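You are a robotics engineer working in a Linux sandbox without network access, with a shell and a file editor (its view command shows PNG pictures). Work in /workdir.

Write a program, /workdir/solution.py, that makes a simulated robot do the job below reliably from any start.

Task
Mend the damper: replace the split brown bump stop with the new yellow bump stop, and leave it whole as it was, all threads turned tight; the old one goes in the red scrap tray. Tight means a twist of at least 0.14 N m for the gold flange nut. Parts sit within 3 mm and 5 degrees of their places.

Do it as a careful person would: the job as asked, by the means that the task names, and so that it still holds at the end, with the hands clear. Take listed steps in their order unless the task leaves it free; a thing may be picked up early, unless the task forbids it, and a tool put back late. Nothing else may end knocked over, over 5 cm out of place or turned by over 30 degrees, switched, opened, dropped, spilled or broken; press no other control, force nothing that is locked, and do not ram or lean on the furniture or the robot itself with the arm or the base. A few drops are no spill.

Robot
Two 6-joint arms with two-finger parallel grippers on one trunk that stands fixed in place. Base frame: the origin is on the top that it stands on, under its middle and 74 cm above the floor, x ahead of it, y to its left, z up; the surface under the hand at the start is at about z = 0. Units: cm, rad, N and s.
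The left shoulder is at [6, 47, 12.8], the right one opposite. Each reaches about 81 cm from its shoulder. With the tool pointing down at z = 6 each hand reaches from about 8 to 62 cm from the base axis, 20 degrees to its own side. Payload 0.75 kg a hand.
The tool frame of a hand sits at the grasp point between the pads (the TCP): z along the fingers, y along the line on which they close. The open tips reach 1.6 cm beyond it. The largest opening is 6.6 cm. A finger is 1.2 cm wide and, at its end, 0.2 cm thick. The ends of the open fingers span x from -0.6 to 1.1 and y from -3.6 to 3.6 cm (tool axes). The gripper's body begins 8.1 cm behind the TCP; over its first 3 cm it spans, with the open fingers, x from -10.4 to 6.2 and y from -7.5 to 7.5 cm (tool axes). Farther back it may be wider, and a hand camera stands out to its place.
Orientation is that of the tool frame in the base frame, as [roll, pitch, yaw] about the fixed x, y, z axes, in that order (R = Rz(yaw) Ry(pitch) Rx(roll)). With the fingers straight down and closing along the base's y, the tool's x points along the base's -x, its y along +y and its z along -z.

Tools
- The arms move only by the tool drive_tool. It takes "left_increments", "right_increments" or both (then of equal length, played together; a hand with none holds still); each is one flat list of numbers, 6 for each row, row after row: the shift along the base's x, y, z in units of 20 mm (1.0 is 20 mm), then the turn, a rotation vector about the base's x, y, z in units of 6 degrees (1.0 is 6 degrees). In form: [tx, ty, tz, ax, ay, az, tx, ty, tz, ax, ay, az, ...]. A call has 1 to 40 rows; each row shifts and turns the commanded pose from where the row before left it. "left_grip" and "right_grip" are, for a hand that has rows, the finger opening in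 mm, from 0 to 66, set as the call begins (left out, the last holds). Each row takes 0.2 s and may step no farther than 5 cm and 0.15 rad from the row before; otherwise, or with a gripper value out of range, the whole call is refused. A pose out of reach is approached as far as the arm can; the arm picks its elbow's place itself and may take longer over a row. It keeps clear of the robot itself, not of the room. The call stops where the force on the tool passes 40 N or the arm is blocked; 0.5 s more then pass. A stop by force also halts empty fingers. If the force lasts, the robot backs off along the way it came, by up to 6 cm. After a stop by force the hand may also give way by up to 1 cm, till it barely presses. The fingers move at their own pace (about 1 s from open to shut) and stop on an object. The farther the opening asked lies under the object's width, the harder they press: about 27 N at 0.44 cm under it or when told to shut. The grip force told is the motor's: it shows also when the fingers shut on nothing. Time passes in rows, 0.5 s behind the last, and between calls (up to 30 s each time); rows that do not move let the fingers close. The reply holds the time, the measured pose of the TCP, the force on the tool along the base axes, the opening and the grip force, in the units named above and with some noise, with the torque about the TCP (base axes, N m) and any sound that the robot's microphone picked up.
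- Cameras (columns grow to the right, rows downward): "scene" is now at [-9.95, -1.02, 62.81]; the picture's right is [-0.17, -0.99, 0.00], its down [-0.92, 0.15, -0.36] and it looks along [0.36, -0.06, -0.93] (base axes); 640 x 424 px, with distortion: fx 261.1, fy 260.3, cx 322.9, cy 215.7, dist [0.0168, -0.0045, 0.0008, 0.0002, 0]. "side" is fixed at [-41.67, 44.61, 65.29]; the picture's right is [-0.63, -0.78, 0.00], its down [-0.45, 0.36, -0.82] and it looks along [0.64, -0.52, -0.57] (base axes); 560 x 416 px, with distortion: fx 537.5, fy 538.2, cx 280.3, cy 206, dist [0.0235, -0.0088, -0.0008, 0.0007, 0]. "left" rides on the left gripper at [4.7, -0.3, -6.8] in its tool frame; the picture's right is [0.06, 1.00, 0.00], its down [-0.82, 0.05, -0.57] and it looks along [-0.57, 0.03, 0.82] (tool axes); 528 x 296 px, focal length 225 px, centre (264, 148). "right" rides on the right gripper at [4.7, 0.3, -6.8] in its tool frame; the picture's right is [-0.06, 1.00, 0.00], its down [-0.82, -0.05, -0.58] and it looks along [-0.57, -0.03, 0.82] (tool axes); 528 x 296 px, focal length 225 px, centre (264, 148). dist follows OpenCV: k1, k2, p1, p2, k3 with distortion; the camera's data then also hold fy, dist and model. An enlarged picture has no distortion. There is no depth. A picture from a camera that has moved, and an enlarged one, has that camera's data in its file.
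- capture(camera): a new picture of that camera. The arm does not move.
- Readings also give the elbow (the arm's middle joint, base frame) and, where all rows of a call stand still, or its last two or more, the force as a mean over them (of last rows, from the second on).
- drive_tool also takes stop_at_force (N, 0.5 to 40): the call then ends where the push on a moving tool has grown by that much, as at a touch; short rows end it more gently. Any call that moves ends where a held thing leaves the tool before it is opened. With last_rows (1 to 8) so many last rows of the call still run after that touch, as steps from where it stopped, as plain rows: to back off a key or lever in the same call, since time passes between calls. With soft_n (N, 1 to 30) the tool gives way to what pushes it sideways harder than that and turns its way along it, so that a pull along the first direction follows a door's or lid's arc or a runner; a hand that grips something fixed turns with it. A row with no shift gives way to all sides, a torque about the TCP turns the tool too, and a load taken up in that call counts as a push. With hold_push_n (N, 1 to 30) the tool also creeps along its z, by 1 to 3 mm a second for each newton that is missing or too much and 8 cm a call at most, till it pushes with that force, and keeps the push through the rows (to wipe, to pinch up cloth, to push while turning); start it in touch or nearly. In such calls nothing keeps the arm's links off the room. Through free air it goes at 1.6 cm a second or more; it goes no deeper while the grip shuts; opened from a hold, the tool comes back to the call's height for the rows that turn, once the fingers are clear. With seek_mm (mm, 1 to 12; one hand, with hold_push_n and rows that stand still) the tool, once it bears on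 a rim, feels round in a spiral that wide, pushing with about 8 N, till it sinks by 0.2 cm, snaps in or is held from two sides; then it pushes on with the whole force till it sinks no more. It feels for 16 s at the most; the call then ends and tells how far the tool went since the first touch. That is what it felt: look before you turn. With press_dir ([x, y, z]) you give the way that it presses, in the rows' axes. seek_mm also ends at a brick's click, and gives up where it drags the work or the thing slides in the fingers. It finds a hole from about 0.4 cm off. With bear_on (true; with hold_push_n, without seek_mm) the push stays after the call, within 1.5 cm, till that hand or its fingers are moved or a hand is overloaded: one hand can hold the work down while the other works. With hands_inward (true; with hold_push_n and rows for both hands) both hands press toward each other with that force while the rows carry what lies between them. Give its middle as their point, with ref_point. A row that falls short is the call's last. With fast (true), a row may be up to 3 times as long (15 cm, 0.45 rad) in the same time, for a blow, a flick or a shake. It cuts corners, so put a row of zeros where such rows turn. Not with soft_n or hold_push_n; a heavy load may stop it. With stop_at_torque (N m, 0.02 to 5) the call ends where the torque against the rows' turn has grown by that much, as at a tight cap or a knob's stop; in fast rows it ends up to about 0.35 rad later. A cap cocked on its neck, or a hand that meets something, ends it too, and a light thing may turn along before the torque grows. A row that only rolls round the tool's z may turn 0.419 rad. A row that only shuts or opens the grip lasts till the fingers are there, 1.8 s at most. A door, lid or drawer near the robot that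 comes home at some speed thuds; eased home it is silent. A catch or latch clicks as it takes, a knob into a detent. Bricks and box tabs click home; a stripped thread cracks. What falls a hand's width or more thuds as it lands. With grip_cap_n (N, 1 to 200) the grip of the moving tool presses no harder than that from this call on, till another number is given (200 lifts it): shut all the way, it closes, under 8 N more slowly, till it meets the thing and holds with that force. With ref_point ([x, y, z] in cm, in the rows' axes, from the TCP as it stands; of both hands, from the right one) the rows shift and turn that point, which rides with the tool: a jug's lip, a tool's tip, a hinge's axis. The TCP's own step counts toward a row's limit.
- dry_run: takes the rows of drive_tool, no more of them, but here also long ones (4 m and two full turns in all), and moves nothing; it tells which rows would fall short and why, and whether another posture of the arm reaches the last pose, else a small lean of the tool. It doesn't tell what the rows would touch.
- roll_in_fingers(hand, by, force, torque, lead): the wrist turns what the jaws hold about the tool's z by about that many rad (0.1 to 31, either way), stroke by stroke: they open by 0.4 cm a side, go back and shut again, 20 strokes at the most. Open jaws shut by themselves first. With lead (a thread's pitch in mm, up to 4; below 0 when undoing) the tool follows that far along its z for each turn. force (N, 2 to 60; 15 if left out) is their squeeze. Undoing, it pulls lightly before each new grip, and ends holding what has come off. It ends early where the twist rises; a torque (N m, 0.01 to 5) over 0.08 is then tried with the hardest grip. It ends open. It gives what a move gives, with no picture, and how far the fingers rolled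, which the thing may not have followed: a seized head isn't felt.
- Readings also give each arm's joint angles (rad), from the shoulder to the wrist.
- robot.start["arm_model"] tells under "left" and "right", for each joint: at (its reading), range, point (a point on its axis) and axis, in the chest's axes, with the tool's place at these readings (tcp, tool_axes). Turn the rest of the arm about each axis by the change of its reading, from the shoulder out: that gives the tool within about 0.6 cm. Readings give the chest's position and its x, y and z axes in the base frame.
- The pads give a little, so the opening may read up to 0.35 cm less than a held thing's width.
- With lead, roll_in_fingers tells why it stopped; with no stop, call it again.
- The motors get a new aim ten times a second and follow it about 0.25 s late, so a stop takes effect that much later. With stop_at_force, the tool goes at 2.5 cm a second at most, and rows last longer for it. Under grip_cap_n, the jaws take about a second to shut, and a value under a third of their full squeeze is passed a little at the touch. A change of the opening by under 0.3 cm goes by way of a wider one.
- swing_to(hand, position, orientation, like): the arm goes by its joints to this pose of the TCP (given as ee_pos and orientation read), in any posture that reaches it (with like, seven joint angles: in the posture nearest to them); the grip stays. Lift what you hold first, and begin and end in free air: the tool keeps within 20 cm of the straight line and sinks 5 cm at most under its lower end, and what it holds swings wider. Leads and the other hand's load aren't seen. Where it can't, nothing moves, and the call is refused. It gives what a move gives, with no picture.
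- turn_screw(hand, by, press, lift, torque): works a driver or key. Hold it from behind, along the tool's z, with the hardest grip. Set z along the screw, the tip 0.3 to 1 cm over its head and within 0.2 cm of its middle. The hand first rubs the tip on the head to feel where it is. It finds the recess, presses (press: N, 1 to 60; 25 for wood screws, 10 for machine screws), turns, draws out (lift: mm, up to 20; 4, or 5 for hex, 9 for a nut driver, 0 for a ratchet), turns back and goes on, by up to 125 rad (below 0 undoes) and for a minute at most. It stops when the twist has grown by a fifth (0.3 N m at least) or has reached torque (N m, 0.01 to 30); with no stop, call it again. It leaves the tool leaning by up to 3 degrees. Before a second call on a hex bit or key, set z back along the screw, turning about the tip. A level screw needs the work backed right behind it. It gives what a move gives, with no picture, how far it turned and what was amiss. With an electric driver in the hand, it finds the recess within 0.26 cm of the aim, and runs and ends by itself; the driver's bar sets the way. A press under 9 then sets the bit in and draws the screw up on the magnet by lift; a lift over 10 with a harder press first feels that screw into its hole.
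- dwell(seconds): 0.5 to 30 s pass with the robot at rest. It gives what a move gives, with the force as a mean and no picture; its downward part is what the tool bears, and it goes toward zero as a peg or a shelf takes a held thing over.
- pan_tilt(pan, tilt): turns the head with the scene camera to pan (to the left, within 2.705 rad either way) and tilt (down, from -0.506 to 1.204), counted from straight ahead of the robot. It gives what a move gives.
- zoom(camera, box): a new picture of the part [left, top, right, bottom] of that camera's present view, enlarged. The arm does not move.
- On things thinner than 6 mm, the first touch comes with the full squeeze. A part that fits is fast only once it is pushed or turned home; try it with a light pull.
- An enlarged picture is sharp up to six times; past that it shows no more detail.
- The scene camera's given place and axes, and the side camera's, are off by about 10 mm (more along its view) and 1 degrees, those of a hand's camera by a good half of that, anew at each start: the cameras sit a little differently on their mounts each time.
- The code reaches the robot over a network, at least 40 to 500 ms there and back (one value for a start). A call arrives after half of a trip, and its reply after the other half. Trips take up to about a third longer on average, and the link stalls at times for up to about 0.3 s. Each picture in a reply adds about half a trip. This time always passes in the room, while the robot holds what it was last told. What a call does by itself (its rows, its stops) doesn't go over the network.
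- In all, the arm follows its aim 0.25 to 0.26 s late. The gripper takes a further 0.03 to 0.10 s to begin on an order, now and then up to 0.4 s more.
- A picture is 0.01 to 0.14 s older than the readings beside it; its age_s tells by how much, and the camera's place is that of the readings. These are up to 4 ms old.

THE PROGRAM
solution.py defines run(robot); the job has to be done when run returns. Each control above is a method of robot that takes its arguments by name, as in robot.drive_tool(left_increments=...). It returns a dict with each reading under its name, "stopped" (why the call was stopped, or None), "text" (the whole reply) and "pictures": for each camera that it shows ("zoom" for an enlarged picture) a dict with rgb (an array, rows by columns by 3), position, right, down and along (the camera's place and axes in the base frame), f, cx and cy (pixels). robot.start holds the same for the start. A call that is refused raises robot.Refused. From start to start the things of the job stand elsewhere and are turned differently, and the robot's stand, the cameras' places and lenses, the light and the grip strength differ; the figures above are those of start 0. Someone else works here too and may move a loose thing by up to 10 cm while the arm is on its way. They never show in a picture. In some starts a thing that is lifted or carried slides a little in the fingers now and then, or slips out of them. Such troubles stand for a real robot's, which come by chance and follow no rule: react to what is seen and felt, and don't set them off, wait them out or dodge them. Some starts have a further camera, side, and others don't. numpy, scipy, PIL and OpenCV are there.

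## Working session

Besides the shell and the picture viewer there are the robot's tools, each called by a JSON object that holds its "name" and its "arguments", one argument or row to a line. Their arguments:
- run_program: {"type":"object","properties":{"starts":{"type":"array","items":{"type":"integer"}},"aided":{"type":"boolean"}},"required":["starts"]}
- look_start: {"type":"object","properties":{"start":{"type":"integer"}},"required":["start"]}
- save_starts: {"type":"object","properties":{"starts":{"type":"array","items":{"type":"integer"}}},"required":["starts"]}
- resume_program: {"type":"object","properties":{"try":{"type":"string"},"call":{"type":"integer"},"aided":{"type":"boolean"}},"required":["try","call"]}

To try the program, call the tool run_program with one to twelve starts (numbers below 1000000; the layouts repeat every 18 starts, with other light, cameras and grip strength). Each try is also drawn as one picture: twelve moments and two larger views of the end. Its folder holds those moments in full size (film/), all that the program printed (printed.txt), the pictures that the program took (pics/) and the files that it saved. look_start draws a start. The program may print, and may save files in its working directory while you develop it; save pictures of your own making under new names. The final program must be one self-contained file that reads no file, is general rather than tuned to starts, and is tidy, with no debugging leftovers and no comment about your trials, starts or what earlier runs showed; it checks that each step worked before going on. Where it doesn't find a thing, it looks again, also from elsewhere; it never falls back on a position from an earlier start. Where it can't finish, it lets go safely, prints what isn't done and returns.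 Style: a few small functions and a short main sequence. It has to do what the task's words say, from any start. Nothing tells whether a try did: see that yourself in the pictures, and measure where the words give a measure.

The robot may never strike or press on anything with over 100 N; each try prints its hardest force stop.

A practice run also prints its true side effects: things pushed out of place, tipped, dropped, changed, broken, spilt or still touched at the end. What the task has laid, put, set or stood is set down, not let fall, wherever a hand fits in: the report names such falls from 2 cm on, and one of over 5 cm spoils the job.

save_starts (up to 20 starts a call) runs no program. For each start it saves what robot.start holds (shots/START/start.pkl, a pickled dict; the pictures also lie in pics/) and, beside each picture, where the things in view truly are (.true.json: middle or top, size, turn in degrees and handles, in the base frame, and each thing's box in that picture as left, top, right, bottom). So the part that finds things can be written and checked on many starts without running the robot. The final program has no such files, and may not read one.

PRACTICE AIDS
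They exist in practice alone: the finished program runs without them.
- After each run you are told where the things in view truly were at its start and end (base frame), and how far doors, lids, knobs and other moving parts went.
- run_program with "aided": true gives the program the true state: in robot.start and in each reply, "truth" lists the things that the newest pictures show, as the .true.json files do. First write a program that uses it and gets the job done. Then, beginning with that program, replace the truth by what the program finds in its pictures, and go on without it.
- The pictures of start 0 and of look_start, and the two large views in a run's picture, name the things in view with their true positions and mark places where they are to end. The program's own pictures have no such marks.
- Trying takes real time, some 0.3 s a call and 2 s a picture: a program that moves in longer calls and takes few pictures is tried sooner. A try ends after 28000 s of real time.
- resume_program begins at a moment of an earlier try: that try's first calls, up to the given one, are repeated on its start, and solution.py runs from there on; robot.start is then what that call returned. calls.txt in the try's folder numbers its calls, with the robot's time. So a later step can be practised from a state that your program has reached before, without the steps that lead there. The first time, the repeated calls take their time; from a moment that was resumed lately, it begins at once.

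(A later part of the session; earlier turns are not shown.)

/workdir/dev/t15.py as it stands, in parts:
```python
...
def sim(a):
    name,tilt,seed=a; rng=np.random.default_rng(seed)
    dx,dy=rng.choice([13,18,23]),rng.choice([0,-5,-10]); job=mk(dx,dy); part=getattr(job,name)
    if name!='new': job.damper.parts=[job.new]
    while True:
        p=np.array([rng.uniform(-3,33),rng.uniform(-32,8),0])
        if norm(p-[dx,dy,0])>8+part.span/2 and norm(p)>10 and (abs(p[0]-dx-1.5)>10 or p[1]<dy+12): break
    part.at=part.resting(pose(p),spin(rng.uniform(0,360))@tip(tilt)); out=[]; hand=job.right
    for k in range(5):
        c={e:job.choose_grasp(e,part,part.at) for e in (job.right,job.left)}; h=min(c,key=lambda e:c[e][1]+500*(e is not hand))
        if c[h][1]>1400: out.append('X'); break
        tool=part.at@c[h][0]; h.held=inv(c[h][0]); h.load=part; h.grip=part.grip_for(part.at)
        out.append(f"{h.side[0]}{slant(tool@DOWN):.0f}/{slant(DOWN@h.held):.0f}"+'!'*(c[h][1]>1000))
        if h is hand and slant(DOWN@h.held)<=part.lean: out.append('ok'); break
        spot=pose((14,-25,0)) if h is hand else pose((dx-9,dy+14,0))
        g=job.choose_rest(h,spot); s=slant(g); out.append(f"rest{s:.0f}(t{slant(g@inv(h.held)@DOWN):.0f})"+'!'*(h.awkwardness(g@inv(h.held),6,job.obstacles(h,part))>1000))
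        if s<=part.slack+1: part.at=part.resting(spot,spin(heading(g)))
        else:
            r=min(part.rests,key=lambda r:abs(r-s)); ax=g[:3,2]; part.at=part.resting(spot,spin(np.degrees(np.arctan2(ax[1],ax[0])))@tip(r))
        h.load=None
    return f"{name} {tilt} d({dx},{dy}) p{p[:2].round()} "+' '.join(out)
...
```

```bash
cd /workdir && sed -i "s/'!'\*(c\[h\]\[1\]>1000)/'!'*int(c[h][1]>1000)/; s/'!'\*(h.awk/'!'*int(h.awk/" dev/t15.py && OMP_NUM_THREADS=1 python3 dev/t15.py; grep -E 'grip_nut|close_on mount|inspect right mount|choose_(grasp|rest) right' runs/023_start11/trace.txt | head -16 | cut -c1-150
```

```text
new 79 d(23,-5) p[  7. -30.] r44/35 rest0(t35) r0/0 ok
new 79 d(18,-5) p[ 31. -26.] r44/35 rest0(t35) r0/0 ok
new 79 d(23,0) p[ 23. -24.] r19/60 rest4(t56) r0/0 ok
new 79 d(23,0) p[ 18. -28.] r44/35 rest0(t35) r0/0 ok
new 79 d(23,-10) p[11.  0.] r9/70 rest12(t58) r0/0 ok
new 79 d(23,-10) p[  7. -30.] r44/35 rest0(t35) r0/0 ok
new 79 d(18,-5) p[  9. -17.] r14/65 rest12(t53) r0/0 ok
new 79 d(23,-5) p[  5. -20.] r24/55 rest0(t55) r0/0 ok
new 79 d(23,0) p[ 33. -19.] r46/35 rest0(t35) r0/0 ok
new 79 d(18,-10) p[ 7. -8.] r24/55 rest4(t51) r0/0 ok
new 79 d(23,-10) p[  2. -11.] r16/95 rest79(t16) r9/70 rest79(t9) r29/50 rest0(t50) r0/0 ok
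new 79 d(13,0) p[ -2. -26.] r4/75 rest79(t4) r34/45 rest0(t45) r0/0 ok
new 79 d(18,0) p[ 31. -24.] r11/90 rest79(t11) r19/60 rest8(t52) r0/0 ok
new 79 d(23,-10) p[28.  0.] r6/85 rest79(t6) r34/45 rest0(t45) r0/0 ok
new 79 d(13,-10) p[28. -6.] r24/55 rest4(t51) r0/0 ok
new 79 d(23,-10) p[  9. -14.] r14/65 rest12(t53) r0/0 ok
new 79 d(18,-5) p[ 13. -28.] r29/50 rest0(t50) r0/0 ok
new 79 d(23,-10) p[  3. -10.] r16/95 rest79(t16) r9/70 rest79(t9) r29/50 rest0(t50) r0/0 ok
new 79 d(23,-5) p[ 23. -21.] r9/70 rest12(t58) r0/0 ok
new 79 d(18,-5) p[ 30. -21.] r16/95 rest79(t16) r14/65 rest8(t57) r0/0 ok
new 180 d(23,-5) p[  7. -30.] r35/145 rest180(t35) r40/140 rest180(t40) r40/140 rest180(t40) r40/140 rest180(t40) r40/140 rest180(t40)
new 180 d(18,-5) p[ 31. -26.] r40/140 rest180(t40) r40/140 rest180(t40) r40/140 rest180(t40) r40/140 rest180(t40) r40/140 rest180(t40)
new 180 d(23,0) p[ 23. -24.] r40/140 rest180(t40) r40/140 rest180(t40) r40/140 rest180(t40) r40/140 rest180(t40) r40/140 rest180(t40)
new 180 d(23,0) p[ 18. -28.] r40/140 rest180(t40) r40/140 rest180(t40) r40/140 rest180(t40) r40/140 rest180(t40) r40/140 rest180(t40)
new 180 d(23,-10) p[11.  0.] r25/155 rest180(t25) r40/140 rest180(t40) r40/140 rest180(t40) r40/140 rest180(t40) r40/140 rest180(t40)
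mount 180 d(23,-5) p[  7. -30.] r30/150 rest180(t30) r25/155 rest180(t25) r25/155 rest180(t25) r25/155 rest180(t25) r25/155 rest180(t25)
mount 180 d(18,-5) p[ 31. -26.] r40/140 rest180(t40) r25/155 rest180(t25) r20/160 rest180(t20) r30/150 rest180(t30) r40/140 rest76(t64)
mount 180 d(23,0) p[ 23. -24.] r40/140 rest180(t40) r40/140 rest76(t64) r0/0 ok
mount 180 d(23,0) p[ 18. -28.] r40/140 rest76(t64) r0/0 ok
mount 180 d(23,-10) p[11.  0.] r30/150 rest180(t30) r15/165 rest180(t15) r40/140 rest180(t40) r20/160 rest180(t20) r25/155 rest180(t25)
mount 180 d(23,-10) p[  7. -30.] r40/140 rest76(t64) r0/0 ok
mount 180 d(18,-5) p[  9. -17.] r35/145 rest180(t35) r25/155 rest180(t25) r20/160 rest180(t20) r30/150 rest180(t30) r40/140 rest76(t64)
mount 180 d(23,-5) p[  5. -20.] r35/145 rest80(t65) r0/0 ok
nut 107 d(23,-5) p[  7. -30.] r37/70 rest32(t38) r0/0 ok
nut 107 d(18,-5) p[ 31. -26.] r37/70 rest32(t38) r0/0 ok
nut 107 d(23,0) p[ 23. -24.] r22/85 rest107(t22) r37/70 rest32(t38) r0/0 ok
nut 107 d(23,0) p[ 18. -28.] r42/65 rest28(t37) r0/0 ok
nut 107 d(23,-10) p[11.  0.] r23/90 rest107(t17) r17/90 rest107(t17) r17/90 rest107(t17) r17/90 rest107(t17) r17/90 rest107(t17)
nut 107 d(23,-10) p[  7. -30.] r37/70 rest32(t38) r0/0 ok
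nut 107 d(18,-5) p[  9. -17.] r17/90 rest107(t17) r27/80 rest44(t36) r0/0 ok
nut 107 d(23,-5) p[  5. -20.] r27/80 rest44(t36) r0/0 ok
nut 180 d(23,-5) p[  7. -30.] r40/140 rest107(t33) r42/65 rest28(t37) r0/0 ok
nut 180 d(18,-5) p[ 31. -26.] r40/140 rest107(t33) r42/65 rest28(t37) r0/0 ok
nut 180 d(23,0) p[ 23. -24.] r40/140 rest107(t33) r42/65 rest28(t37) r0/0 ok
nut 180 d(23,0) p[ 18. -28.] r40/140 rest107(t33) r42/65 rest28(t37) r0/0 ok
31.55866503715515
[35 49s]    grip_nut  10.47 -1 open 1.6 32.7 q7 2.27 ([23.0, 0.0, 10.9], -90.0, 0)
[42 64s]    grip_nut  10.61 -65 open 1.6 32.6 q7 2.36 ([23.0, 0.0, 11.1], -155.0, 0)
[57 88s]    grip_nut  10.68 -126 open 1.6 32.6 q7 2.38 ([23.0, 0.0, 11.2], 143.0, 0)
[83 124s]    grip_nut  10.75 175 open 1.6 32.7 q7 2.34 ([23.0, 0.0, 11.3], 86.0, 0)
[100 150s]    grip_nut  10.91 87 open 1.6 32.1 q7 2.86 ([23.0, 0.0, 11.4], -4.0, 0)
[106 164s]    grip_nut  10.98 55 open 1.6 32.6 q7 2.32 ([23.0, 0.0, 11.6], -34.0, 0)
[122 188s]    grip_nut  11.12 -5 open 1.6 33.5 q7 2.36 ([23.0, 0.0, 11.7], -95.0, 0)
[130 204s]    grip_nut  11.28 -63 open 1.6 33.4 q7 2.33 ([23.0, 0.0, 11.8], -155.0, 0)
[134 213s]    choose_rest right  [ 19.25 -15.25   0.57] h-75 s3 tool [ 19.32 -15.32   2.65   0.25   3.17 -75.02]
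[138 221s]    choose_rest right  [ 19.25 -15.25   0.57] h-75 s3 tool [ 19.27 -15.31   2.6    0.56   3.43 -74.29]
[146 237s]    choose_grasp right mount  [22.7   0.07 11.05  3.7   0.84 77.1 ] 11
[154 249s]    inspect right mount 8.0 -100.9
[165 264s]    close_on mount  4.76 32.8 [  -0.04   -0.02   -2.49    0.23    0.   -179.84]
[167 267s]    choose_rest right  [  8.25 -16.     0.55] h-105 s3 tool [  8.35 -16.05   3.04   3.32   0.6   74.78]
[170 273s]    choose_rest right  [  8.25 -16.     0.55] h-105 s3 tool [  8.26 -16.03   3.11   2.88   0.65  74.85]
[208 347s]    choose_grasp right yellow stop  [ 30.04 -10.76   5.27   0.63  -0.22  -0.05] 0
```

```bash
cd /workdir && sed -n '/> unscrew/,/\[84 /p' runs/023_start11/trace.txt | cut -c1-130 | head -90
```

```text
[18 23s] > unscrew 
[18 23s] > over_nut 
[22 32s]    fit9 <lamb 0.98 [ 0.05 -0.06 -0.03  0.    0.11 -0.24]
[24 34s]    fit10 <lamb 0.96 [ 0.11 -0.07 -0.02 -0.02  0.06 -0.37]
[25 34s]    fit11 <lamb 0.95 [-0.    0.   -0.    0.04 -0.01  0.08]
[25 34s]    fit12 nut_s 0.90 [-0.05  0.01  0.29 -0.06  0.02 -0.81]
[25 34s]    inspect right nut 10.52 -0.8
[34 46s]    fit13 <lamb 0.99 [ 0.06 -0.13  0.03 -0.31  0.07 -0.5 ]
[34 46s]    fit14 nut_s 0.90 [-0.    0.06  0.07 -0.01 -0.   -0.1 ]
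[34 46s]    inspect right nut 10.47 -0.9
[35 49s]    grip_nut  10.47 -1 open 1.6 32.7 q7 2.27 ([23.0, 0.0, 10.9], -90.0, 0)
[36 53s]    stroke  -0.009 [ 1.6  3.9 -0.5] open 1.6
[41 61s]    fit15 <lamb 0.97 [-0.02  0.01  0.   -0.08 -0.05 -0.01]
[41 61s]    fit16 nut_s 0.90 [ 0.01  0.06  0.12 -0.02  0.02 -0.41]
[41 61s]    inspect right nut 10.61 -65.3
[42 64s]    grip_nut  10.61 -65 open 1.6 32.6 q7 2.36 ([23.0, 0.0, 11.1], -155.0, 0)
[43 68s]    stroke  -0.032 [-0.6 -1.8  9.5] open 1.6
[53 81s]    fit17 <lamb 0.64 [ 0.03 -0.01  0.02 -0.1   0.22  0.21]
[53 81s]    fit18 mount 0.93 [  0.    -0.01  -0.02  -0.91   0.59 -19.81]
[53 81s]    fit19 <lamb 0.96 [ 0.03 -0.   -0.   -0.02  0.26  0.2 ]
[53 81s]    fit20 nut_s 0.87 [-0.03  0.06  0.11 -0.08  0.04 -1.57]
[53 81s]    inspect right nut 10.69 -126.0
[56 85s]    fit21 <lamb 0.93 [-0.04 -0.01 -0.02 -0.06  0.04 -0.05]
[56 85s]    fit22 nut_s 0.89 [-0.03  0.05  0.11  0.02 -0.01  0.25]
[56 85s]    inspect right nut 10.68 -125.8
[57 88s]    grip_nut  10.68 -126 open 1.6 32.6 q7 2.38 ([23.0, 0.0, 11.2], 143.0, 0)
[58 92s]    stroke  -0.032 [-0.1  0.9  9.1] open 1.6
[68 105s]    fit23 <lamb 0.75 [-0.02  0.01  0.01  0.21 -0.03  0.65]
[68 105s]    fit24 mount 0.94 [-0.   -0.01  0.01 -0.66  0.48 -8.87]
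[68 105s]    fit25 <lamb 0.98 [-0.01 -0.01 -0.01  0.12 -0.05  0.68]
[68 105s]    fit26 nut_s 0.83 [-0.03  0.06  0.08 -0.05  0.06 -1.89]
[68 105s]    inspect right nut 10.75 174.8
[76 114s]    fit27 <lamb 0.96 [ 0.01  0.    0.03 -0.06 -0.01 -0.01]
[76 114s]    fit28 nut_s 0.89 [-0.01  0.03  0.06  0.08 -0.    0.57]
[76 114s]    inspect right nut 10.73 175.4
[82 121s]    fit29 <lamb 0.97 [-0.    0.02 -0.02  0.1   0.03  0.06]
[82 121s]    fit30 nut_s 0.85 [-0.03  0.06  0.16  0.02  0.04 -0.55]
[82 121s]    inspect right nut 10.75 174.8
[83 124s]    grip_nut  10.75 175 open 1.6 32.7 q7 2.34 ([23.0, 0.0, 11.3], 86.0, 0)
[84 127s]    stroke  -0.009 [1.1 2.5 9. ] open 1.6
```

```bash
cd /workdir && ls runs | tail -8 && wc -l src/*.py solution.py
```

```text
022_start17
022_start2
022_start3
022_start5
023_start11
023_start12
023_start13
023_start14
    62 src/a_geometry.py
   114 src/b_shapes.py
   131 src/c_vision.py
   197 src/d_hand.py
    82 src/e_find.py
   142 src/f_parts.py
   255 src/g_job.py
   229 src/h_mend.py
  1212 solution.py
  2424 total
```

```bash
cd /workdir && cat src/a_*.py src/b_*.py src/c_*.py
```

```text
"""Replace the bump stop of a damper: take it apart, scrap the old stop, build it up again."""
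from collections import namedtuple
from itertools import product

import cv2
import numpy as np
from scipy.optimize import least_squares
from scipy.spatial.transform import Rotation

# Lengths are in cm. Poses are 4x4 matrices; a part's origin is the middle of its underside.
UP, FLAT = np.array([0.0, 0.0, 1.0]), np.array([1.0, 1.0, 0.0])
inv, norm = np.linalg.inv, np.linalg.norm


def pose(at=(0, 0, 0), turn=(0, 0, 0)):
    out = np.eye(4)
    out[:3, :3], out[:3, 3] = Rotation.from_rotvec(turn).as_matrix(), at
    return out


def spin(degrees):
    return pose(turn=UP * np.radians(degrees))


def tip(degrees):
    return pose(turn=(0, np.radians(degrees), 0))


def rise(height):
    return pose(UP * height)


def carry(frame, points):
    return np.asarray(points) @ frame[:3, :3].T + frame[:3, 3]


def gap(start, goal):
    """Shift and rotation vector, in base axes, that lead from one pose to another."""
    return np.r_[goal[:3, 3] - start[:3, 3], Rotation.from_matrix(goal[:3, :3] @ start[:3, :3].T).as_rotvec()]


def nudged(frame, step):
    out = pose(turn=step[3:]) @ frame if len(step) > 3 else frame.copy()
    out[:3, 3] = frame[:3, 3] + step[:3]
    return out


def heading(frame):
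    return np.degrees(np.arctan2(frame[1, 0], frame[0, 0]))


def slant(frame, up=UP):
    return np.degrees(np.arccos(np.clip(frame[:3, 2] @ up, -1, 1)))


def unit(vector):
    return vector / norm(vector)


def wrap(angle, period):
    return (angle + period / 2) % period - period / 2


# ---------------------------------------------------------------- shapes
# A shape is a function of the eye's place. It gives convex layers, the nearest first, each as
# (edge lines, body points); a layer's body hides the edges of the layers after it.

TRAY_SIZE, TRAY_RIM, TRAY_FLOOR = (13.0, 17.0), 3.5, 0.4
ROD_TIP = 11.5


def ring(radius, z, middle=(0, 0), start=0, end=360, count=36):
    a = np.radians(np.linspace(start, end, count + 1))
    return np.c_[middle[0] + radius * np.cos(a), middle[1] + radius * np.sin(a), np.full(len(a), z)]


def line(a, b, count=10):
    return np.linspace(a, b, count + 1)


def polygon(corners, count):
    return [line(a, b, count) for a, b in zip(corners, corners[1:])]


def rectangle(size, z):
    return np.array([(x * size[0] / 2, y * size[1] / 2, z) for x, y in ((1, 1), (1, -1), (-1, -1), (-1, 1), (1, 1))])


def turned(*profile):
    """The body of a round thing, from (radius, z) pairs."""
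    return np.vstack([ring(radius, z, count=48) for radius, z in profile])


def outline(body, eye, count=48):
    """The silhouette of a convex body, as a line that lies on it."""
    sight = body.mean(axis=0) - eye
    axes = np.linalg.svd(sight[None])[2][1:]
    flat = (body - eye) @ axes.T / ((body - eye) @ sight)[:, None] * 1000
    order = cv2.convexHull(flat.astype(np.float32), returnPoints=False)[:, 0]
    order = np.r_[order, order[0]]
    along = np.r_[0, np.cumsum(norm(np.diff(flat[order], axis=0), axis=1))]
    return np.array([np.interp(np.linspace(0, along[-1], count + 1), along, c) for c in body[order].T]).T


def silhouettes(eye, solids, top, bottom):
    """Layers for convex bodies that lie on one another, the topmost first, with rings on the two end faces."""
    layers = [([outline(solid, eye, 72)], solid) for solid in solids]
    if eye[2] < 0:
        return [(bottom, bottom[0])] * int(eye[2] < -2) + layers[::-1]
    return [(top, top[0])] * int(eye[2] > top[0][0, 2] + 2) + layers


def nut_shape(eye):
    face, chamfer, bore = ring(0.86, 1.1, count=6), ring(0.98, 1.01, count=6), ring(0.445, 1.1, count=24)
    hexagon = np.r_[face, chamfer, ring(0.98, 0.2, count=6)]
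    flange = turned((1.04, 0), (1.1, 0.06), (1.1, 0.14), (1.04, 0.2))
    if eye[2] < 0.5 * norm(eye[:2]):
        return silhouettes(eye, [hexagon, flange], [bore], [bore * FLAT])
    return [(polygon(face, 6) + polygon(chamfer, 6) + [bore], hexagon), ([outline(flange, eye)], flange)]


def mount_shape(eye):
    angle = np.degrees(np.arcsin(1.5 / 4.5))
    ends = [ring(1.09, 0.8, (0, y), a + angle, a + 180 - angle, 14) for y, a in ((4.5, 0), (-4.5, 180))]
    waist = ring(2.59, 0.8, start=-angle, end=angle, count=1)
    sides = [line(waist[1] * [sx, sy, 1], ends[0][0] * [sx, sy, 1]) for sx in (1, -1) for sy in (1, -1)]
    holes = [ring(0.455, 0.8, (0, y), count=18) for y in (4.5, -4.5)]
    rim, boss, rubber = np.vstack(ends + sides), turned((2.4, 2.2), (2.4, 0.8)), ring(1.79, 2.2, count=60)
    flange = np.r_[rim, rim * FLAT]
    if eye[2] < 0.5 * norm(eye[:2]):
        return silhouettes(eye, [boss, flange], [rubber], [ring(1.27, 0)] + [hole * FLAT for hole in holes])
    return [([rubber, ring(2.39, 2.2, count=48)], boss), (ends + sides + holes, flange)]


def stop_shape(eye):
    lobes = [turned((2.1, 5.5), (2.3, 5.3), (2.3, 3.9), (1.8, 3.2)),
             turned((1.7, 3.0), (2.06, 2.4), (2.06, 2.2), (1.5, 1.7)),
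             turned((1.4, 1.6), (1.77, 1.05), (1.77, 0.3), (1.4, 0.0))]
    return silhouettes(eye, lobes, [ring(0.75, 5.42)], [ring(0.75, 0.08)])


def rod_shape(low):
    """What shows of the rod above the height `low`."""
    bodies = [turned((0.38, ROD_TIP), (0.5, ROD_TIP - 0.15), (0.5, max(low, 8.0))), turned((0.7, 8.0), (0.7, low))]
    return lambda eye: [([outline(body, eye, 32)], body) for body in bodies[:1 + (low < 8)]]


def foot_shape(eye):
    corners = rectangle((6.8, 9.2), 0.8)
    return [([], turned((2.1, 1.8), (2.1, 0.8))), (polygon(corners, 24), corners)]


def finger_shape(opening):
    layers = []
    for side in (1, -1):
        near, far, back = (np.array([x, side * (opening / 2 + y), 1.6]) for x, y in ((0.77, 0), (-0.2, 0), (0.77, 0.22)))
        inner, outer = np.array([-0.37, 0.102 * side, -1]), np.array([0.181, 0.475 * side, -1])
        layers.append(([line(near, far, 10), line(far, far + 3 * inner, 20), line(back, back + 2.5 * outer, 16)],
                       np.array([near, far, back, far + 4 * inner, back + 4 * outer])))
    return lambda eye: layers


def stack(*parts):
    """One shape of several (shape, pose) pairs, the topmost first."""
    return lambda eye: [([carry(at, edge) for edge in edges], carry(at, body))
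                        for shape, at in parts for edges, body in shape(carry(inv(at), eye))]


def blank(shape):
    """A shape that only hides what is behind it."""
    return lambda eye: [([], body) for _, body in shape(eye)]


def bodies(shape, at):
    return [carry(at, body) for _, body in shape(np.array([5.0, 0.0, 30.0]))]


# ---------------------------------------------------------------- seeing

SURE = 0.6      # the share of a shape's edges that a picture has to bear out


class View:
    """A picture and its camera."""

    def __init__(self, picture, correction=np.eye(4)):
        self.rgb = picture["rgb"]
        self.hidden = np.zeros(self.rgb.shape[:2], bool)
        camera = pose(picture["position"])
        camera[:3, :3] = Rotation.from_matrix(np.c_[picture["right"], picture["down"], picture["along"]]).as_matrix()
        self.camera = camera @ correction
        self.eye = self.camera[:3, 3]
        self.focal = np.array([picture["f"], picture.get("fy", picture["f"])])
        self.middle = np.array([picture["cx"], picture["cy"]]) - 0.5
        self.size = np.array(self.rgb.shape[1::-1])
        self.tone = np.sqrt(self.rgb.astype(np.float32) / max(np.percentile(self.rgb, 90), 1.0)).astype(np.float32)

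    def pixel(self, points):
        local = carry(inv(self.camera), points)
        return local[..., :2] / np.maximum(local[..., 2:], 0.1) * self.focal + self.middle

    def ray(self, pixel):
        return self.camera[:3, :3] @ np.r_[(np.asarray(pixel) - self.middle) / self.focal, 1]

    def on_level(self, pixel, z):
        ray = self.ray(pixel)
        return self.eye + ray * (z - self.eye[2]) / ray[2]

    def covers(self, body):
        mask = np.zeros(self.size[::-1], np.uint8)
        cv2.fillConvexPoly(mask, cv2.convexHull(np.round(self.pixel(body)).astype(np.int32)), 1)
        return cv2.dilate(mask, np.ones((5, 5))) > 0

    def without(self, things):
        """From now on, disregard what these convex bodies (base frame) cover."""
        for body in things:
            self.hidden |= self.covers(body)
        return self

    def edges(self, shape, at):
        """The shape's edge points that are in sight, with their pixels and normals in the picture."""
        hidden, points, ways = self.hidden.copy(), [np.zeros((0, 3))], [np.zeros((0, 2))]
        for lines, body in shape(carry(inv(at), self.eye)):
            for edge in lines:
                ends = self.pixel(carry(at, edge))
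                uv = np.round((ends[1:] + ends[:-1]) / 2).astype(int)
                seen = np.all((uv > 2) & (uv < self.size - 3), axis=1)
                seen[seen] = ~hidden[uv[seen, 1], uv[seen, 0]]
                points.append(((edge[1:] + edge[:-1]) / 2)[seen])
                ways.append(np.diff(ends, axis=0)[seen])
            hidden |= self.covers(carry(at, body))
        points, ways = np.vstack(points), np.vstack(ways)
        return points, self.pixel(carry(at, points)), ways[:, ::-1] * [1, -1] / (norm(ways, axis=1)[:, None] + 1e-9)


def edge_maps(view):
    """For eight directions, how clearly an edge with that normal lies near each pixel (0 to 1)."""
    tone = cv2.GaussianBlur(view.tone, (0, 0), 1.3)
    gx, gy = (cv2.Sobel(tone, -1, *d) / 8 for d in ((1, 0), (0, 1)))
    across = [norm(gx * np.cos(a) + gy * np.sin(a), axis=2) for a in np.arange(8) * np.pi / 8]
    clear = [np.clip((across[k] - 1.5 * across[k - 4]) / 0.04, 0, 1).astype(np.float32) for k in range(8)]
    return np.array([cv2.blur(cv2.dilate(c, np.ones((3, 3))), (3, 3)) for c in clear])


def match(view, shape, guesses, reach):
    """Slide each guessed pose across the picture by up to `reach` cm; gives the best one."""
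    maps, best = edge_maps(view), (-1, guesses[0])
    for at in guesses:
        points, uv, normals = view.edges(shape, at)
        if len(points) < 20:
            continue
        depth = carry(inv(view.camera) @ at, points)[:, 2].mean()
        steps = np.arange(-(reach * view.focal[0] / depth // 2), reach * view.focal[0] / depth / 2 + 1).astype(int) * 2
        way = np.round(np.arctan2(normals[:, 1], normals[:, 0]) * 8 / np.pi).astype(int) % 8
        u, v = (np.clip(np.round(uv[:, k, None]).astype(int) + steps, 0, view.size[k] - 1) for k in (0, 1))
        score = maps[way[:, None, None], v[:, :, None], u[:, None, :]].mean(axis=0)
        row, column = np.unravel_index(score.argmax(), score.shape)
        if score.max() > best[0]:
            best = score.max(), nudged(at, view.camera[:3, :2] @ (steps[[column, row]] * depth / view.focal))
    return best[1]


def refine(view, shape, at, tilt, turn, catch):
    """Draw the shape onto edges within `catch` pixels; `tilt` and `turn` (degrees) say how far it may rotate.

    Gives the pose and the share of the shape's edges that the picture bears out."""
    tone, first, support = cv2.GaussianBlur(view.tone, (0, 0), 0.9), at, 0.0
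    stiffness = 2 / np.radians([tilt, tilt, turn])
    for radius in np.minimum((9, 9, 6, 6, 4, 3, 3), catch):
        points, uv, normals = view.edges(shape, at)
        if len(points) < 20:
            return at, 0.0
        offsets = np.arange(-radius - 0.75, radius + 0.8, 0.25)
        probes = (uv[:, None] + offsets[None, :, None] * normals[:, None]).astype(np.float32)
        profile = cv2.remap(tone, probes, None, cv2.INTER_CUBIC, borderMode=cv2.BORDER_REPLICATE)
        contrast, offsets = norm(profile[:, 6:] - profile[:, :-6], axis=2), offsets[3:-3]
        peak = np.argmax(contrast * np.exp(-0.7 * (offsets / radius) ** 2), axis=1)
        found, strength = uv + offsets[peak, None] * normals, contrast[np.arange(len(peak)), peak]
        weight = np.clip(strength / 0.08, 0, 1)

        def misfit(step):
            moved = nudged(at, step)
            miss = weight * np.sum((view.pixel(carry(moved, points)) - found) * normals, axis=1)
            soft = miss / np.sqrt(1 + np.abs(miss) / (radius / 8))
            return np.r_[soft, stiffness * (first[:3, :3].T @ gap(first, moved)[3:])]

        at = nudged(at, least_squares(misfit, np.zeros(6), method="lm", max_nfev=40).x)
        support = np.mean((np.abs(offsets[peak]) <= 1.25) & (strength > 0.025))
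    return at, support


def locate(view, shape, guess, reach, depth=0.0, turns=(0,), tilt=1.0, turn=10.0, catch=9):
    """Pose and support of a shape that is within `reach` across and `depth` along the line of sight."""
    sight = guess[:3, 3] - view.eye
    depths = np.arange(-(depth // (0.04 * norm(sight))), depth / (0.04 * norm(sight)) + 0.01) * 0.04
    leans = np.radians([-3.5, 0, 3.5]) if tilt > 3 else [0]
    guesses = [nudged(guess, np.r_[sight * d, x, y, 0]) @ spin(a)
               for d in depths for a in turns for x in leans for y in leans]
    return refine(view, shape, match(view, shape, guesses, reach), tilt, turn, catch)


def frame_for(view, point, radius):
    """The box of a picture that shows everything within `radius` of a point."""
    half = radius * view.focal[0] / max(carry(inv(view.camera), point)[2], 1.0) * view.size / view.size[1]
    half = np.clip(half, view.size / 12, view.size / 2)
    middle = np.clip(view.pixel(point), half, view.size - half)
    return [int(round(b)) for b in np.r_[middle - half, middle + half]]
```

```bash
cd /workdir && cat src/d_*.py src/e_*.py
```

```text
# ---------------------------------------------------------------- the head and the hands

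DOWN = tip(180)         # the tool on an upright part, closing along the part's y
WRIST = 2.9             # the wrist's usable turn, either way
CLEAR = ROD_TIP + 3     # the height at which things pass over the damper
WIDE = 6.6              # the largest opening
BODY = np.array([[(2.6, -2.2, -9.0), (7.2, 2.2, -5.8)], [(-10.4, -7.5, -35.0), (6.2, 7.5, -8.1)]])    # camera, gripper
FINGERS = np.array([[(-1.2, -1.3, -0.7), (1.0, 1.3, 1.6)], [(-2.5, -2.7, -3.5), (1.8, 2.7, -0.7)],
                    [(-3.5, -4.2, -8.1), (2.6, 4.2, -3.5)]])                                          # when shut


class Trouble(Exception):
    """A step that did not work."""


def corners_of(boxes):
    return np.array([corner for box in boxes for corner in product(*box.T)])


def clearance(tool, opening, points):
    """How far the hand at this pose stays from some points; below 0 where they are inside it."""
    boxes = np.r_[BODY, FINGERS + [(0, -opening / 2, 0), (0, opening / 2, 0)]]
    local = carry(inv(tool), points)[:, None]
    return np.maximum(boxes[:, 0] - local, local - boxes[:, 1]).max(axis=2).min()


class Head:
    def __init__(self, robot):
        self.robot, self.plain, self.correction = robot, robot.start["pictures"]["scene"], np.eye(4)

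    def look(self, point, radius):
        """An enlarged picture of what lies within `radius` of a point."""
        box = frame_for(View(self.plain, self.correction), point, radius)
        return View(self.robot.zoom(camera="scene", box=box)["pictures"]["zoom"], self.correction)

    def calibrate(self, seen, true):
        """Turn the camera so that a point that it saw at one place comes to lie at the true one."""
        seen, true = (unit(carry(inv(View(self.plain).camera), point)) for point in (seen, true))
        self.correction = pose(turn=np.cross(seen, true))


class Hand:
    def __init__(self, robot, side):
        self.robot, self.side, self.reply = robot, side, robot.start
        self.shoulder = np.array([6.0, 47.0 if side == "left" else -47.0, 12.8])
        self.home = pose((27, self.shoulder[1] / 2, 26)) @ DOWN
        self.plain = robot.start["pictures"][side]
        self.mounting = inv(self.tool) @ View(self.plain).camera
        self.correction = np.eye(4)     # from the camera's given place to its true one
        self.level = np.eye(4)          # the bench's tilt and height, as this arm's readings have them
        self.aim = self.tool            # the orientation last commanded
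        self.load = self.held = self.grip = None    # the part in the fingers, its pose in the tool frame, their grip

    def reading(self, name):
        return np.array(self.reply[f"{self.side}_{name}"])

    @property
    def tool(self):
        return pose(self.reading("ee_pos"), Rotation.from_euler("xyz", self.reading("orientation")).as_rotvec())

    @property
    def wrist(self):
        return self.joints(self.tool)[3]

    @property
    def twist(self):
        """The clockwise torque that the fingers put on what they hold."""
        return -self.reading("moment") @ self.tool[:3, 2]

    def holds(self, grip):
        return -0.7 < self.reading("opening") - grip.width < 0.55 and self.reading("gripper_force") > 5

    def bench(self, point):
        """A frame on the bench, under a point."""
        return nudged(self.level, point * FLAT)

    def joints(self, tool):
        """The wrist's distance, the upper arm's pitch and the wrist's bend and turn that a pose needs."""
        wrist = carry(tool, -20.6 * UP) - self.shoulder
        pitch = np.arcsin(unit(wrist)[2]) + np.arccos(min(norm(wrist) / 60.6, 1))
        x, y, z = (wrist - 30.3 * (unit(wrist * FLAT) * np.cos(pitch) + UP * np.sin(pitch))) @ tool[:3, :3]
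        return norm(wrist), pitch, np.arctan2(np.hypot(x, y), z), np.arctan2(y, -x)

    def lowest(self, tool):
        """The height of the lowest point of the hand and its load, at a pose."""
        load = bodies(self.load.shape, tool @ self.held) if self.load else []
        return np.vstack([carry(tool, corners_of(np.r_[BODY, FINGERS])), *load])[:, 2].min()

    def awkwardness(self, tool, opening, obstacles):
        """A cost for working at a pose; above 1000 where the hand would not fit or the arm not reach."""
        room = clearance(tool, opening, obstacles)
        height = carry(inv(self.bench(tool[:3, 3])) @ tool, corners_of(BODY))[:, 2].min()
        excess = [0, 0.5 - room, 1.5 - height]
        for at in (tool, nudged(tool, UP * (CLEAR + 4 - tool[2, 3]))):
            distance, pitch, bend, turn = self.joints(at)
            excess += [distance - 59, 22 - distance, 10 * (bend - 2.1), 10 * (0.4 - bend), 10 * (abs(turn) - 2.7)]
        elbow_out, swing = max(0, pitch - 1.6), norm(gap(self.tool, tool)[3:])
        excess.append(30 * elbow_out if self.side == "left" else 0)     # the left shoulder may stand by the wall
        return 1000 * (max(excess) > 0) + 300 * max(excess) + 10 * max(0, 2.5 - room) + 40 * elbow_out + 4 * swing

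    def drive(self, step=(0, 0, 0), pace=2.0, swing=0.13, rest=0, opening=None, **options):
        """Shift and turn the commanded pose, by `pace` cm and `swing` rad a row, then stand for `rest` rows."""
        step = np.r_[step, np.zeros(6 - len(step))]
        count = int(np.clip(np.ceil(max(norm(step[:3]) / pace, norm(step[3:]) / swing)), 1, 40 - rest))
        row = np.r_[step[:3] / 2, np.degrees(step[3:]) / 6] / count
        options[f"{self.side}_increments"] = row.tolist() * count + [0.0] * 6 * rest
        if opening is not None:
            options[f"{self.side}_grip"] = 10 * float(min(opening, WIDE))
        self.reply = self.robot.drive_tool(**options)
        self.aim = self.tool if self.reply["stopped"] else nudged(self.aim, step)
        if self.load and not self.holds(self.grip):
            part, self.load = self.load, None
            raise Trouble(f"the {part.name} slipped out of the fingers")
        return self.reply["stopped"]

    def roll(self, angle, swing=0.4, **options):
        """Turn about the fingers' own axis; a positive angle is clockwise from behind the hand."""
        return self.drive(np.r_[0, 0, 0, self.aim[:3, 2] * angle], swing=swing, **options)

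    def press(self, way, force=5, seconds=2.0, step=(0, 0, 0), **options):
        """Creep the given way till the tool pushes with `force`; gives how far it went."""
        before = self.tool[:3, 3]
        self.drive(step, rest=int(seconds * 5) - 1, hold_push_n=force, press_dir=way.tolist(), **options)
        return (self.tool[:3, 3] - before) @ way

    def move(self, goal, within=0.8, pace=2.0):
        """Go to a pose, correcting for the sag and friction of the joints."""
        turn = np.clip(self.joints(goal)[3], -WRIST, WRIST) - self.wrist
        if abs(turn) > 1.5:
            self.roll(turn)
        for _ in range(7):
            miss = gap(self.tool, goal)
            if norm(miss[:3] * [1, 1, 0.6]) < within and norm(miss[3:]) < 0.008 + within / 20:
                return
            if self.drive(miss, pace):
                raise Trouble(f"the {self.side} hand was {self.reply['stopped']}")
        if norm(gap(self.tool, goal)[:3]) > 2:
            raise Trouble(f"the {self.side} hand cannot get there")

    def travel(self, goal, within=0.8):
        """Go to a pose; if it is not near, by way of the free air over the damper."""
        ends, miss = (self.tool, goal), gap(self.tool, goal)
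        if norm(miss[:2]) > 2.5 or norm(miss[3:]) > 0.6:
            height = CLEAR + max(at[2, 3] - self.lowest(at) for at in ends)
            for at in ends:
                if at[2, 3] < height - 1:
                    self.move(nudged(at, UP * (height - at[2, 3])), 1.0)
        self.move(goal, within)

    def go_home(self):
        self.travel(self.home, 2)

    def close_on(self, part, at):
        self.grip = part.grip_for(at)
        self.drive(rest=4, opening=0)
        if not self.holds(self.grip):
            raise Trouble(f"the fingers missed the {part.name}")
        self.load, self.held = part, inv(self.tool) @ at

    def open(self, opening):
        self.load = None
        self.drive(rest=4, opening=opening)

    def let_go(self):
        self.open(self.reading("opening") + 1.6)

    def look(self, point, radius, past_load=True):
        """An enlarged picture of what lies within `radius` of a point."""
        view = View(self.plain)
        view.camera = self.tool @ self.mounting @ self.correction
        picture = self.robot.zoom(camera=self.side, box=frame_for(view, point, radius))["pictures"]["zoom"]
        view = View(picture, self.correction).without(bodies(finger_shape(float(self.reading("opening"))), self.tool))
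        return view.without(bodies(self.load.shape, self.tool @ self.held) if self.load and past_load else [])

    def check_load(self):
        """See how the part now sits in the fingers; tells whether it was seen."""
        part, guess = self.load, self.tool @ self.held
        view = self.look(part.middle(guess), part.span + 1.5, past_load=False)
        at, support = part.fit(view, guess, reach=min(part.height / 2, 1.5), tilt=part.height)
        if support > SURE:
            self.held = inv(self.tool) @ at
        return support > SURE

    def calibrate(self):
        """Find where the camera really sits, from how the fingers appear in it."""
        self.open(WIDE)
        for share_out in (1, 0.6, 0.2):
            self.travel(pose(self.home[:3, 3] * [1, share_out, 1]) @ DOWN, 2)
            view = View(self.robot.zoom(camera=self.side, box=[114, 60, 414, 228])["pictures"]["zoom"])
            shape = finger_shape(float(self.reading("opening")))
            fingers, support = locate(view, shape, self.tool, 2.2, 2.0, tilt=0.6, turn=0.6)
            if support > 0.8:
                self.correction = inv(view.camera) @ self.tool @ inv(fingers) @ view.camera
                return self.go_home()
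        raise Trouble(f"the {self.side} camera does not show its fingers")


# ---------------------------------------------------------------- finding things on the bench

CELL = 0.25
GRID = np.mgrid[-12:48:CELL, -48:48:CELL].transpose(1, 2, 0)
HUES = {"red": (0, 14, 0.3), "brown": (23, 11, 0.4), "yellow": (48, 16, 0.7)}     # hue, spread, least brightness


def colour_maps(view, z):
    """The picture laid out on the level z, as a mask for each colour and one for the bare bench."""
    pixels = view.pixel(np.dstack([GRID, np.full(GRID.shape[:2], z)])).astype(np.float32)
    rgb = cv2.GaussianBlur(view.rgb, (0, 0), 0.8) * ~view.hidden[..., None]
    rgb = cv2.remap(rgb, pixels, None, cv2.INTER_LINEAR).astype(np.float32)
    hue, saturation, value = cv2.split(cv2.cvtColor(rgb, cv2.COLOR_RGB2HSV))
    blueness = (rgb[..., 2] - rgb[..., 0]) / (rgb[..., 2] + rgb[..., 0] + 10)
    blue = blueness >= min(0.08, blueness.max())
    blueness, value = blueness / max(np.median(blueness[blue]), 0.08), value / max(np.median(value[blue]), 1)
    maps = {name: (abs(wrap(hue - middle, 360)) < spread) & (saturation > 0.4) & (value > darkest)
            for name, (middle, spread, darkest) in HUES.items()}
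    maps["pale"] = (blueness < 0.35) & (saturation < 0.45) & (value > 0.75)
    maps["bench"] = (blueness > 0.35) & (value > 0.4)
    return maps


def tinted(view, body, colour, least=0.25):
    """Whether at least such a share of what a body covers in the picture could be of this colour."""
    if colour not in HUES:
        return True
    hue, saturation, _ = cv2.split(cv2.cvtColor(view.rgb.astype(np.float32), cv2.COLOR_RGB2HSV))
    fits = (abs(wrap(hue - HUES[colour][0], 360)) < 1.5 * HUES[colour][1]) & (saturation > 0.42)
    shown = view.covers(body) & ~view.hidden
    return np.sum(fits & shown) >= least * np.sum(shown)


def share(mask, outer, inner=0.0):
    """For each cell, the share of the ring around it that the mask fills."""
    distance = norm(np.mgrid[-outer:outer + CELL / 2:CELL, -outer:outer + CELL / 2:CELL], axis=0)
    kernel = ((distance >= inner) & (distance <= outer)).astype(np.float32)
    return cv2.filter2D(mask.astype(np.float32), -1, kernel / kernel.sum(), borderType=cv2.BORDER_CONSTANT)


def spots(view, colour, z, radius, span):
    """Patches of a colour and radius with bare bench beyond `span` around them, the clearest first."""
    maps = colour_maps(view, z)
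    around = share(maps["bench"] | maps["red"], span + 2.5, span + 0.5)
    score = share(maps[colour], radius) * around * (around > 0.4)
    peaks = np.argwhere((score > 0.12) & (score == cv2.dilate(score, np.ones((17, 17)))))
    found = []
    for cell in sorted(map(tuple, peaks), key=lambda cell: -score[cell]):
        if all(norm(GRID[cell] - other[:2]) > 2 for other in found):
            found.append(np.r_[GRID[cell], z])
    return found[:5]


def patches(mask, narrowest):
    """The outlines of a mask's patches, the largest first, without what is narrower than so many cm."""
    mask = cv2.morphologyEx(mask.astype(np.uint8), cv2.MORPH_OPEN, np.ones((int(narrowest / CELL),) * 2))
    contours = cv2.findContours(mask, cv2.RETR_EXTERNAL, cv2.CHAIN_APPROX_NONE)[0]
    return [GRID[c[:, 0, 1], c[:, 0, 0]].astype(np.float32) for c in sorted(contours, key=len, reverse=True)]


def red_tray(view):
    """The pose of the tray, if enough of it is in sight."""
    for patch in patches(colour_maps(view, TRAY_RIM)["red"], 0.75):
        middle, size, angle = cv2.minAreaRect(patch)
        if np.all(np.abs(np.sort(size) - TRAY_SIZE) < 3):
            return pose((*middle, 0)) @ spin(angle + 90 * (size[0] > size[1]))
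    return None


def things_behind(view, x):
    """Points on the large things beyond x, such as the leaflet, taken to be tall and to lean back."""
    maps = colour_maps(view, 0)
    feet = [foot for patch in patches(~maps["bench"] & ~maps["red"] & (GRID[..., 0] > x), 6) for foot in patch[::8]]
    return np.reshape([(foot[0] + z / 2, foot[1], z) for foot in feet if foot[0] < 45 for z in range(0, 28, 4)], (-1, 3))


def room_on_bench(view):
    """For each cell, how far the bare bench reaches around it."""
    bare = cv2.medianBlur(colour_maps(view, 0)["bench"].astype(np.uint8), 3)
    return cv2.distanceTransform(bare, cv2.DIST_L2, 3) * CELL
```

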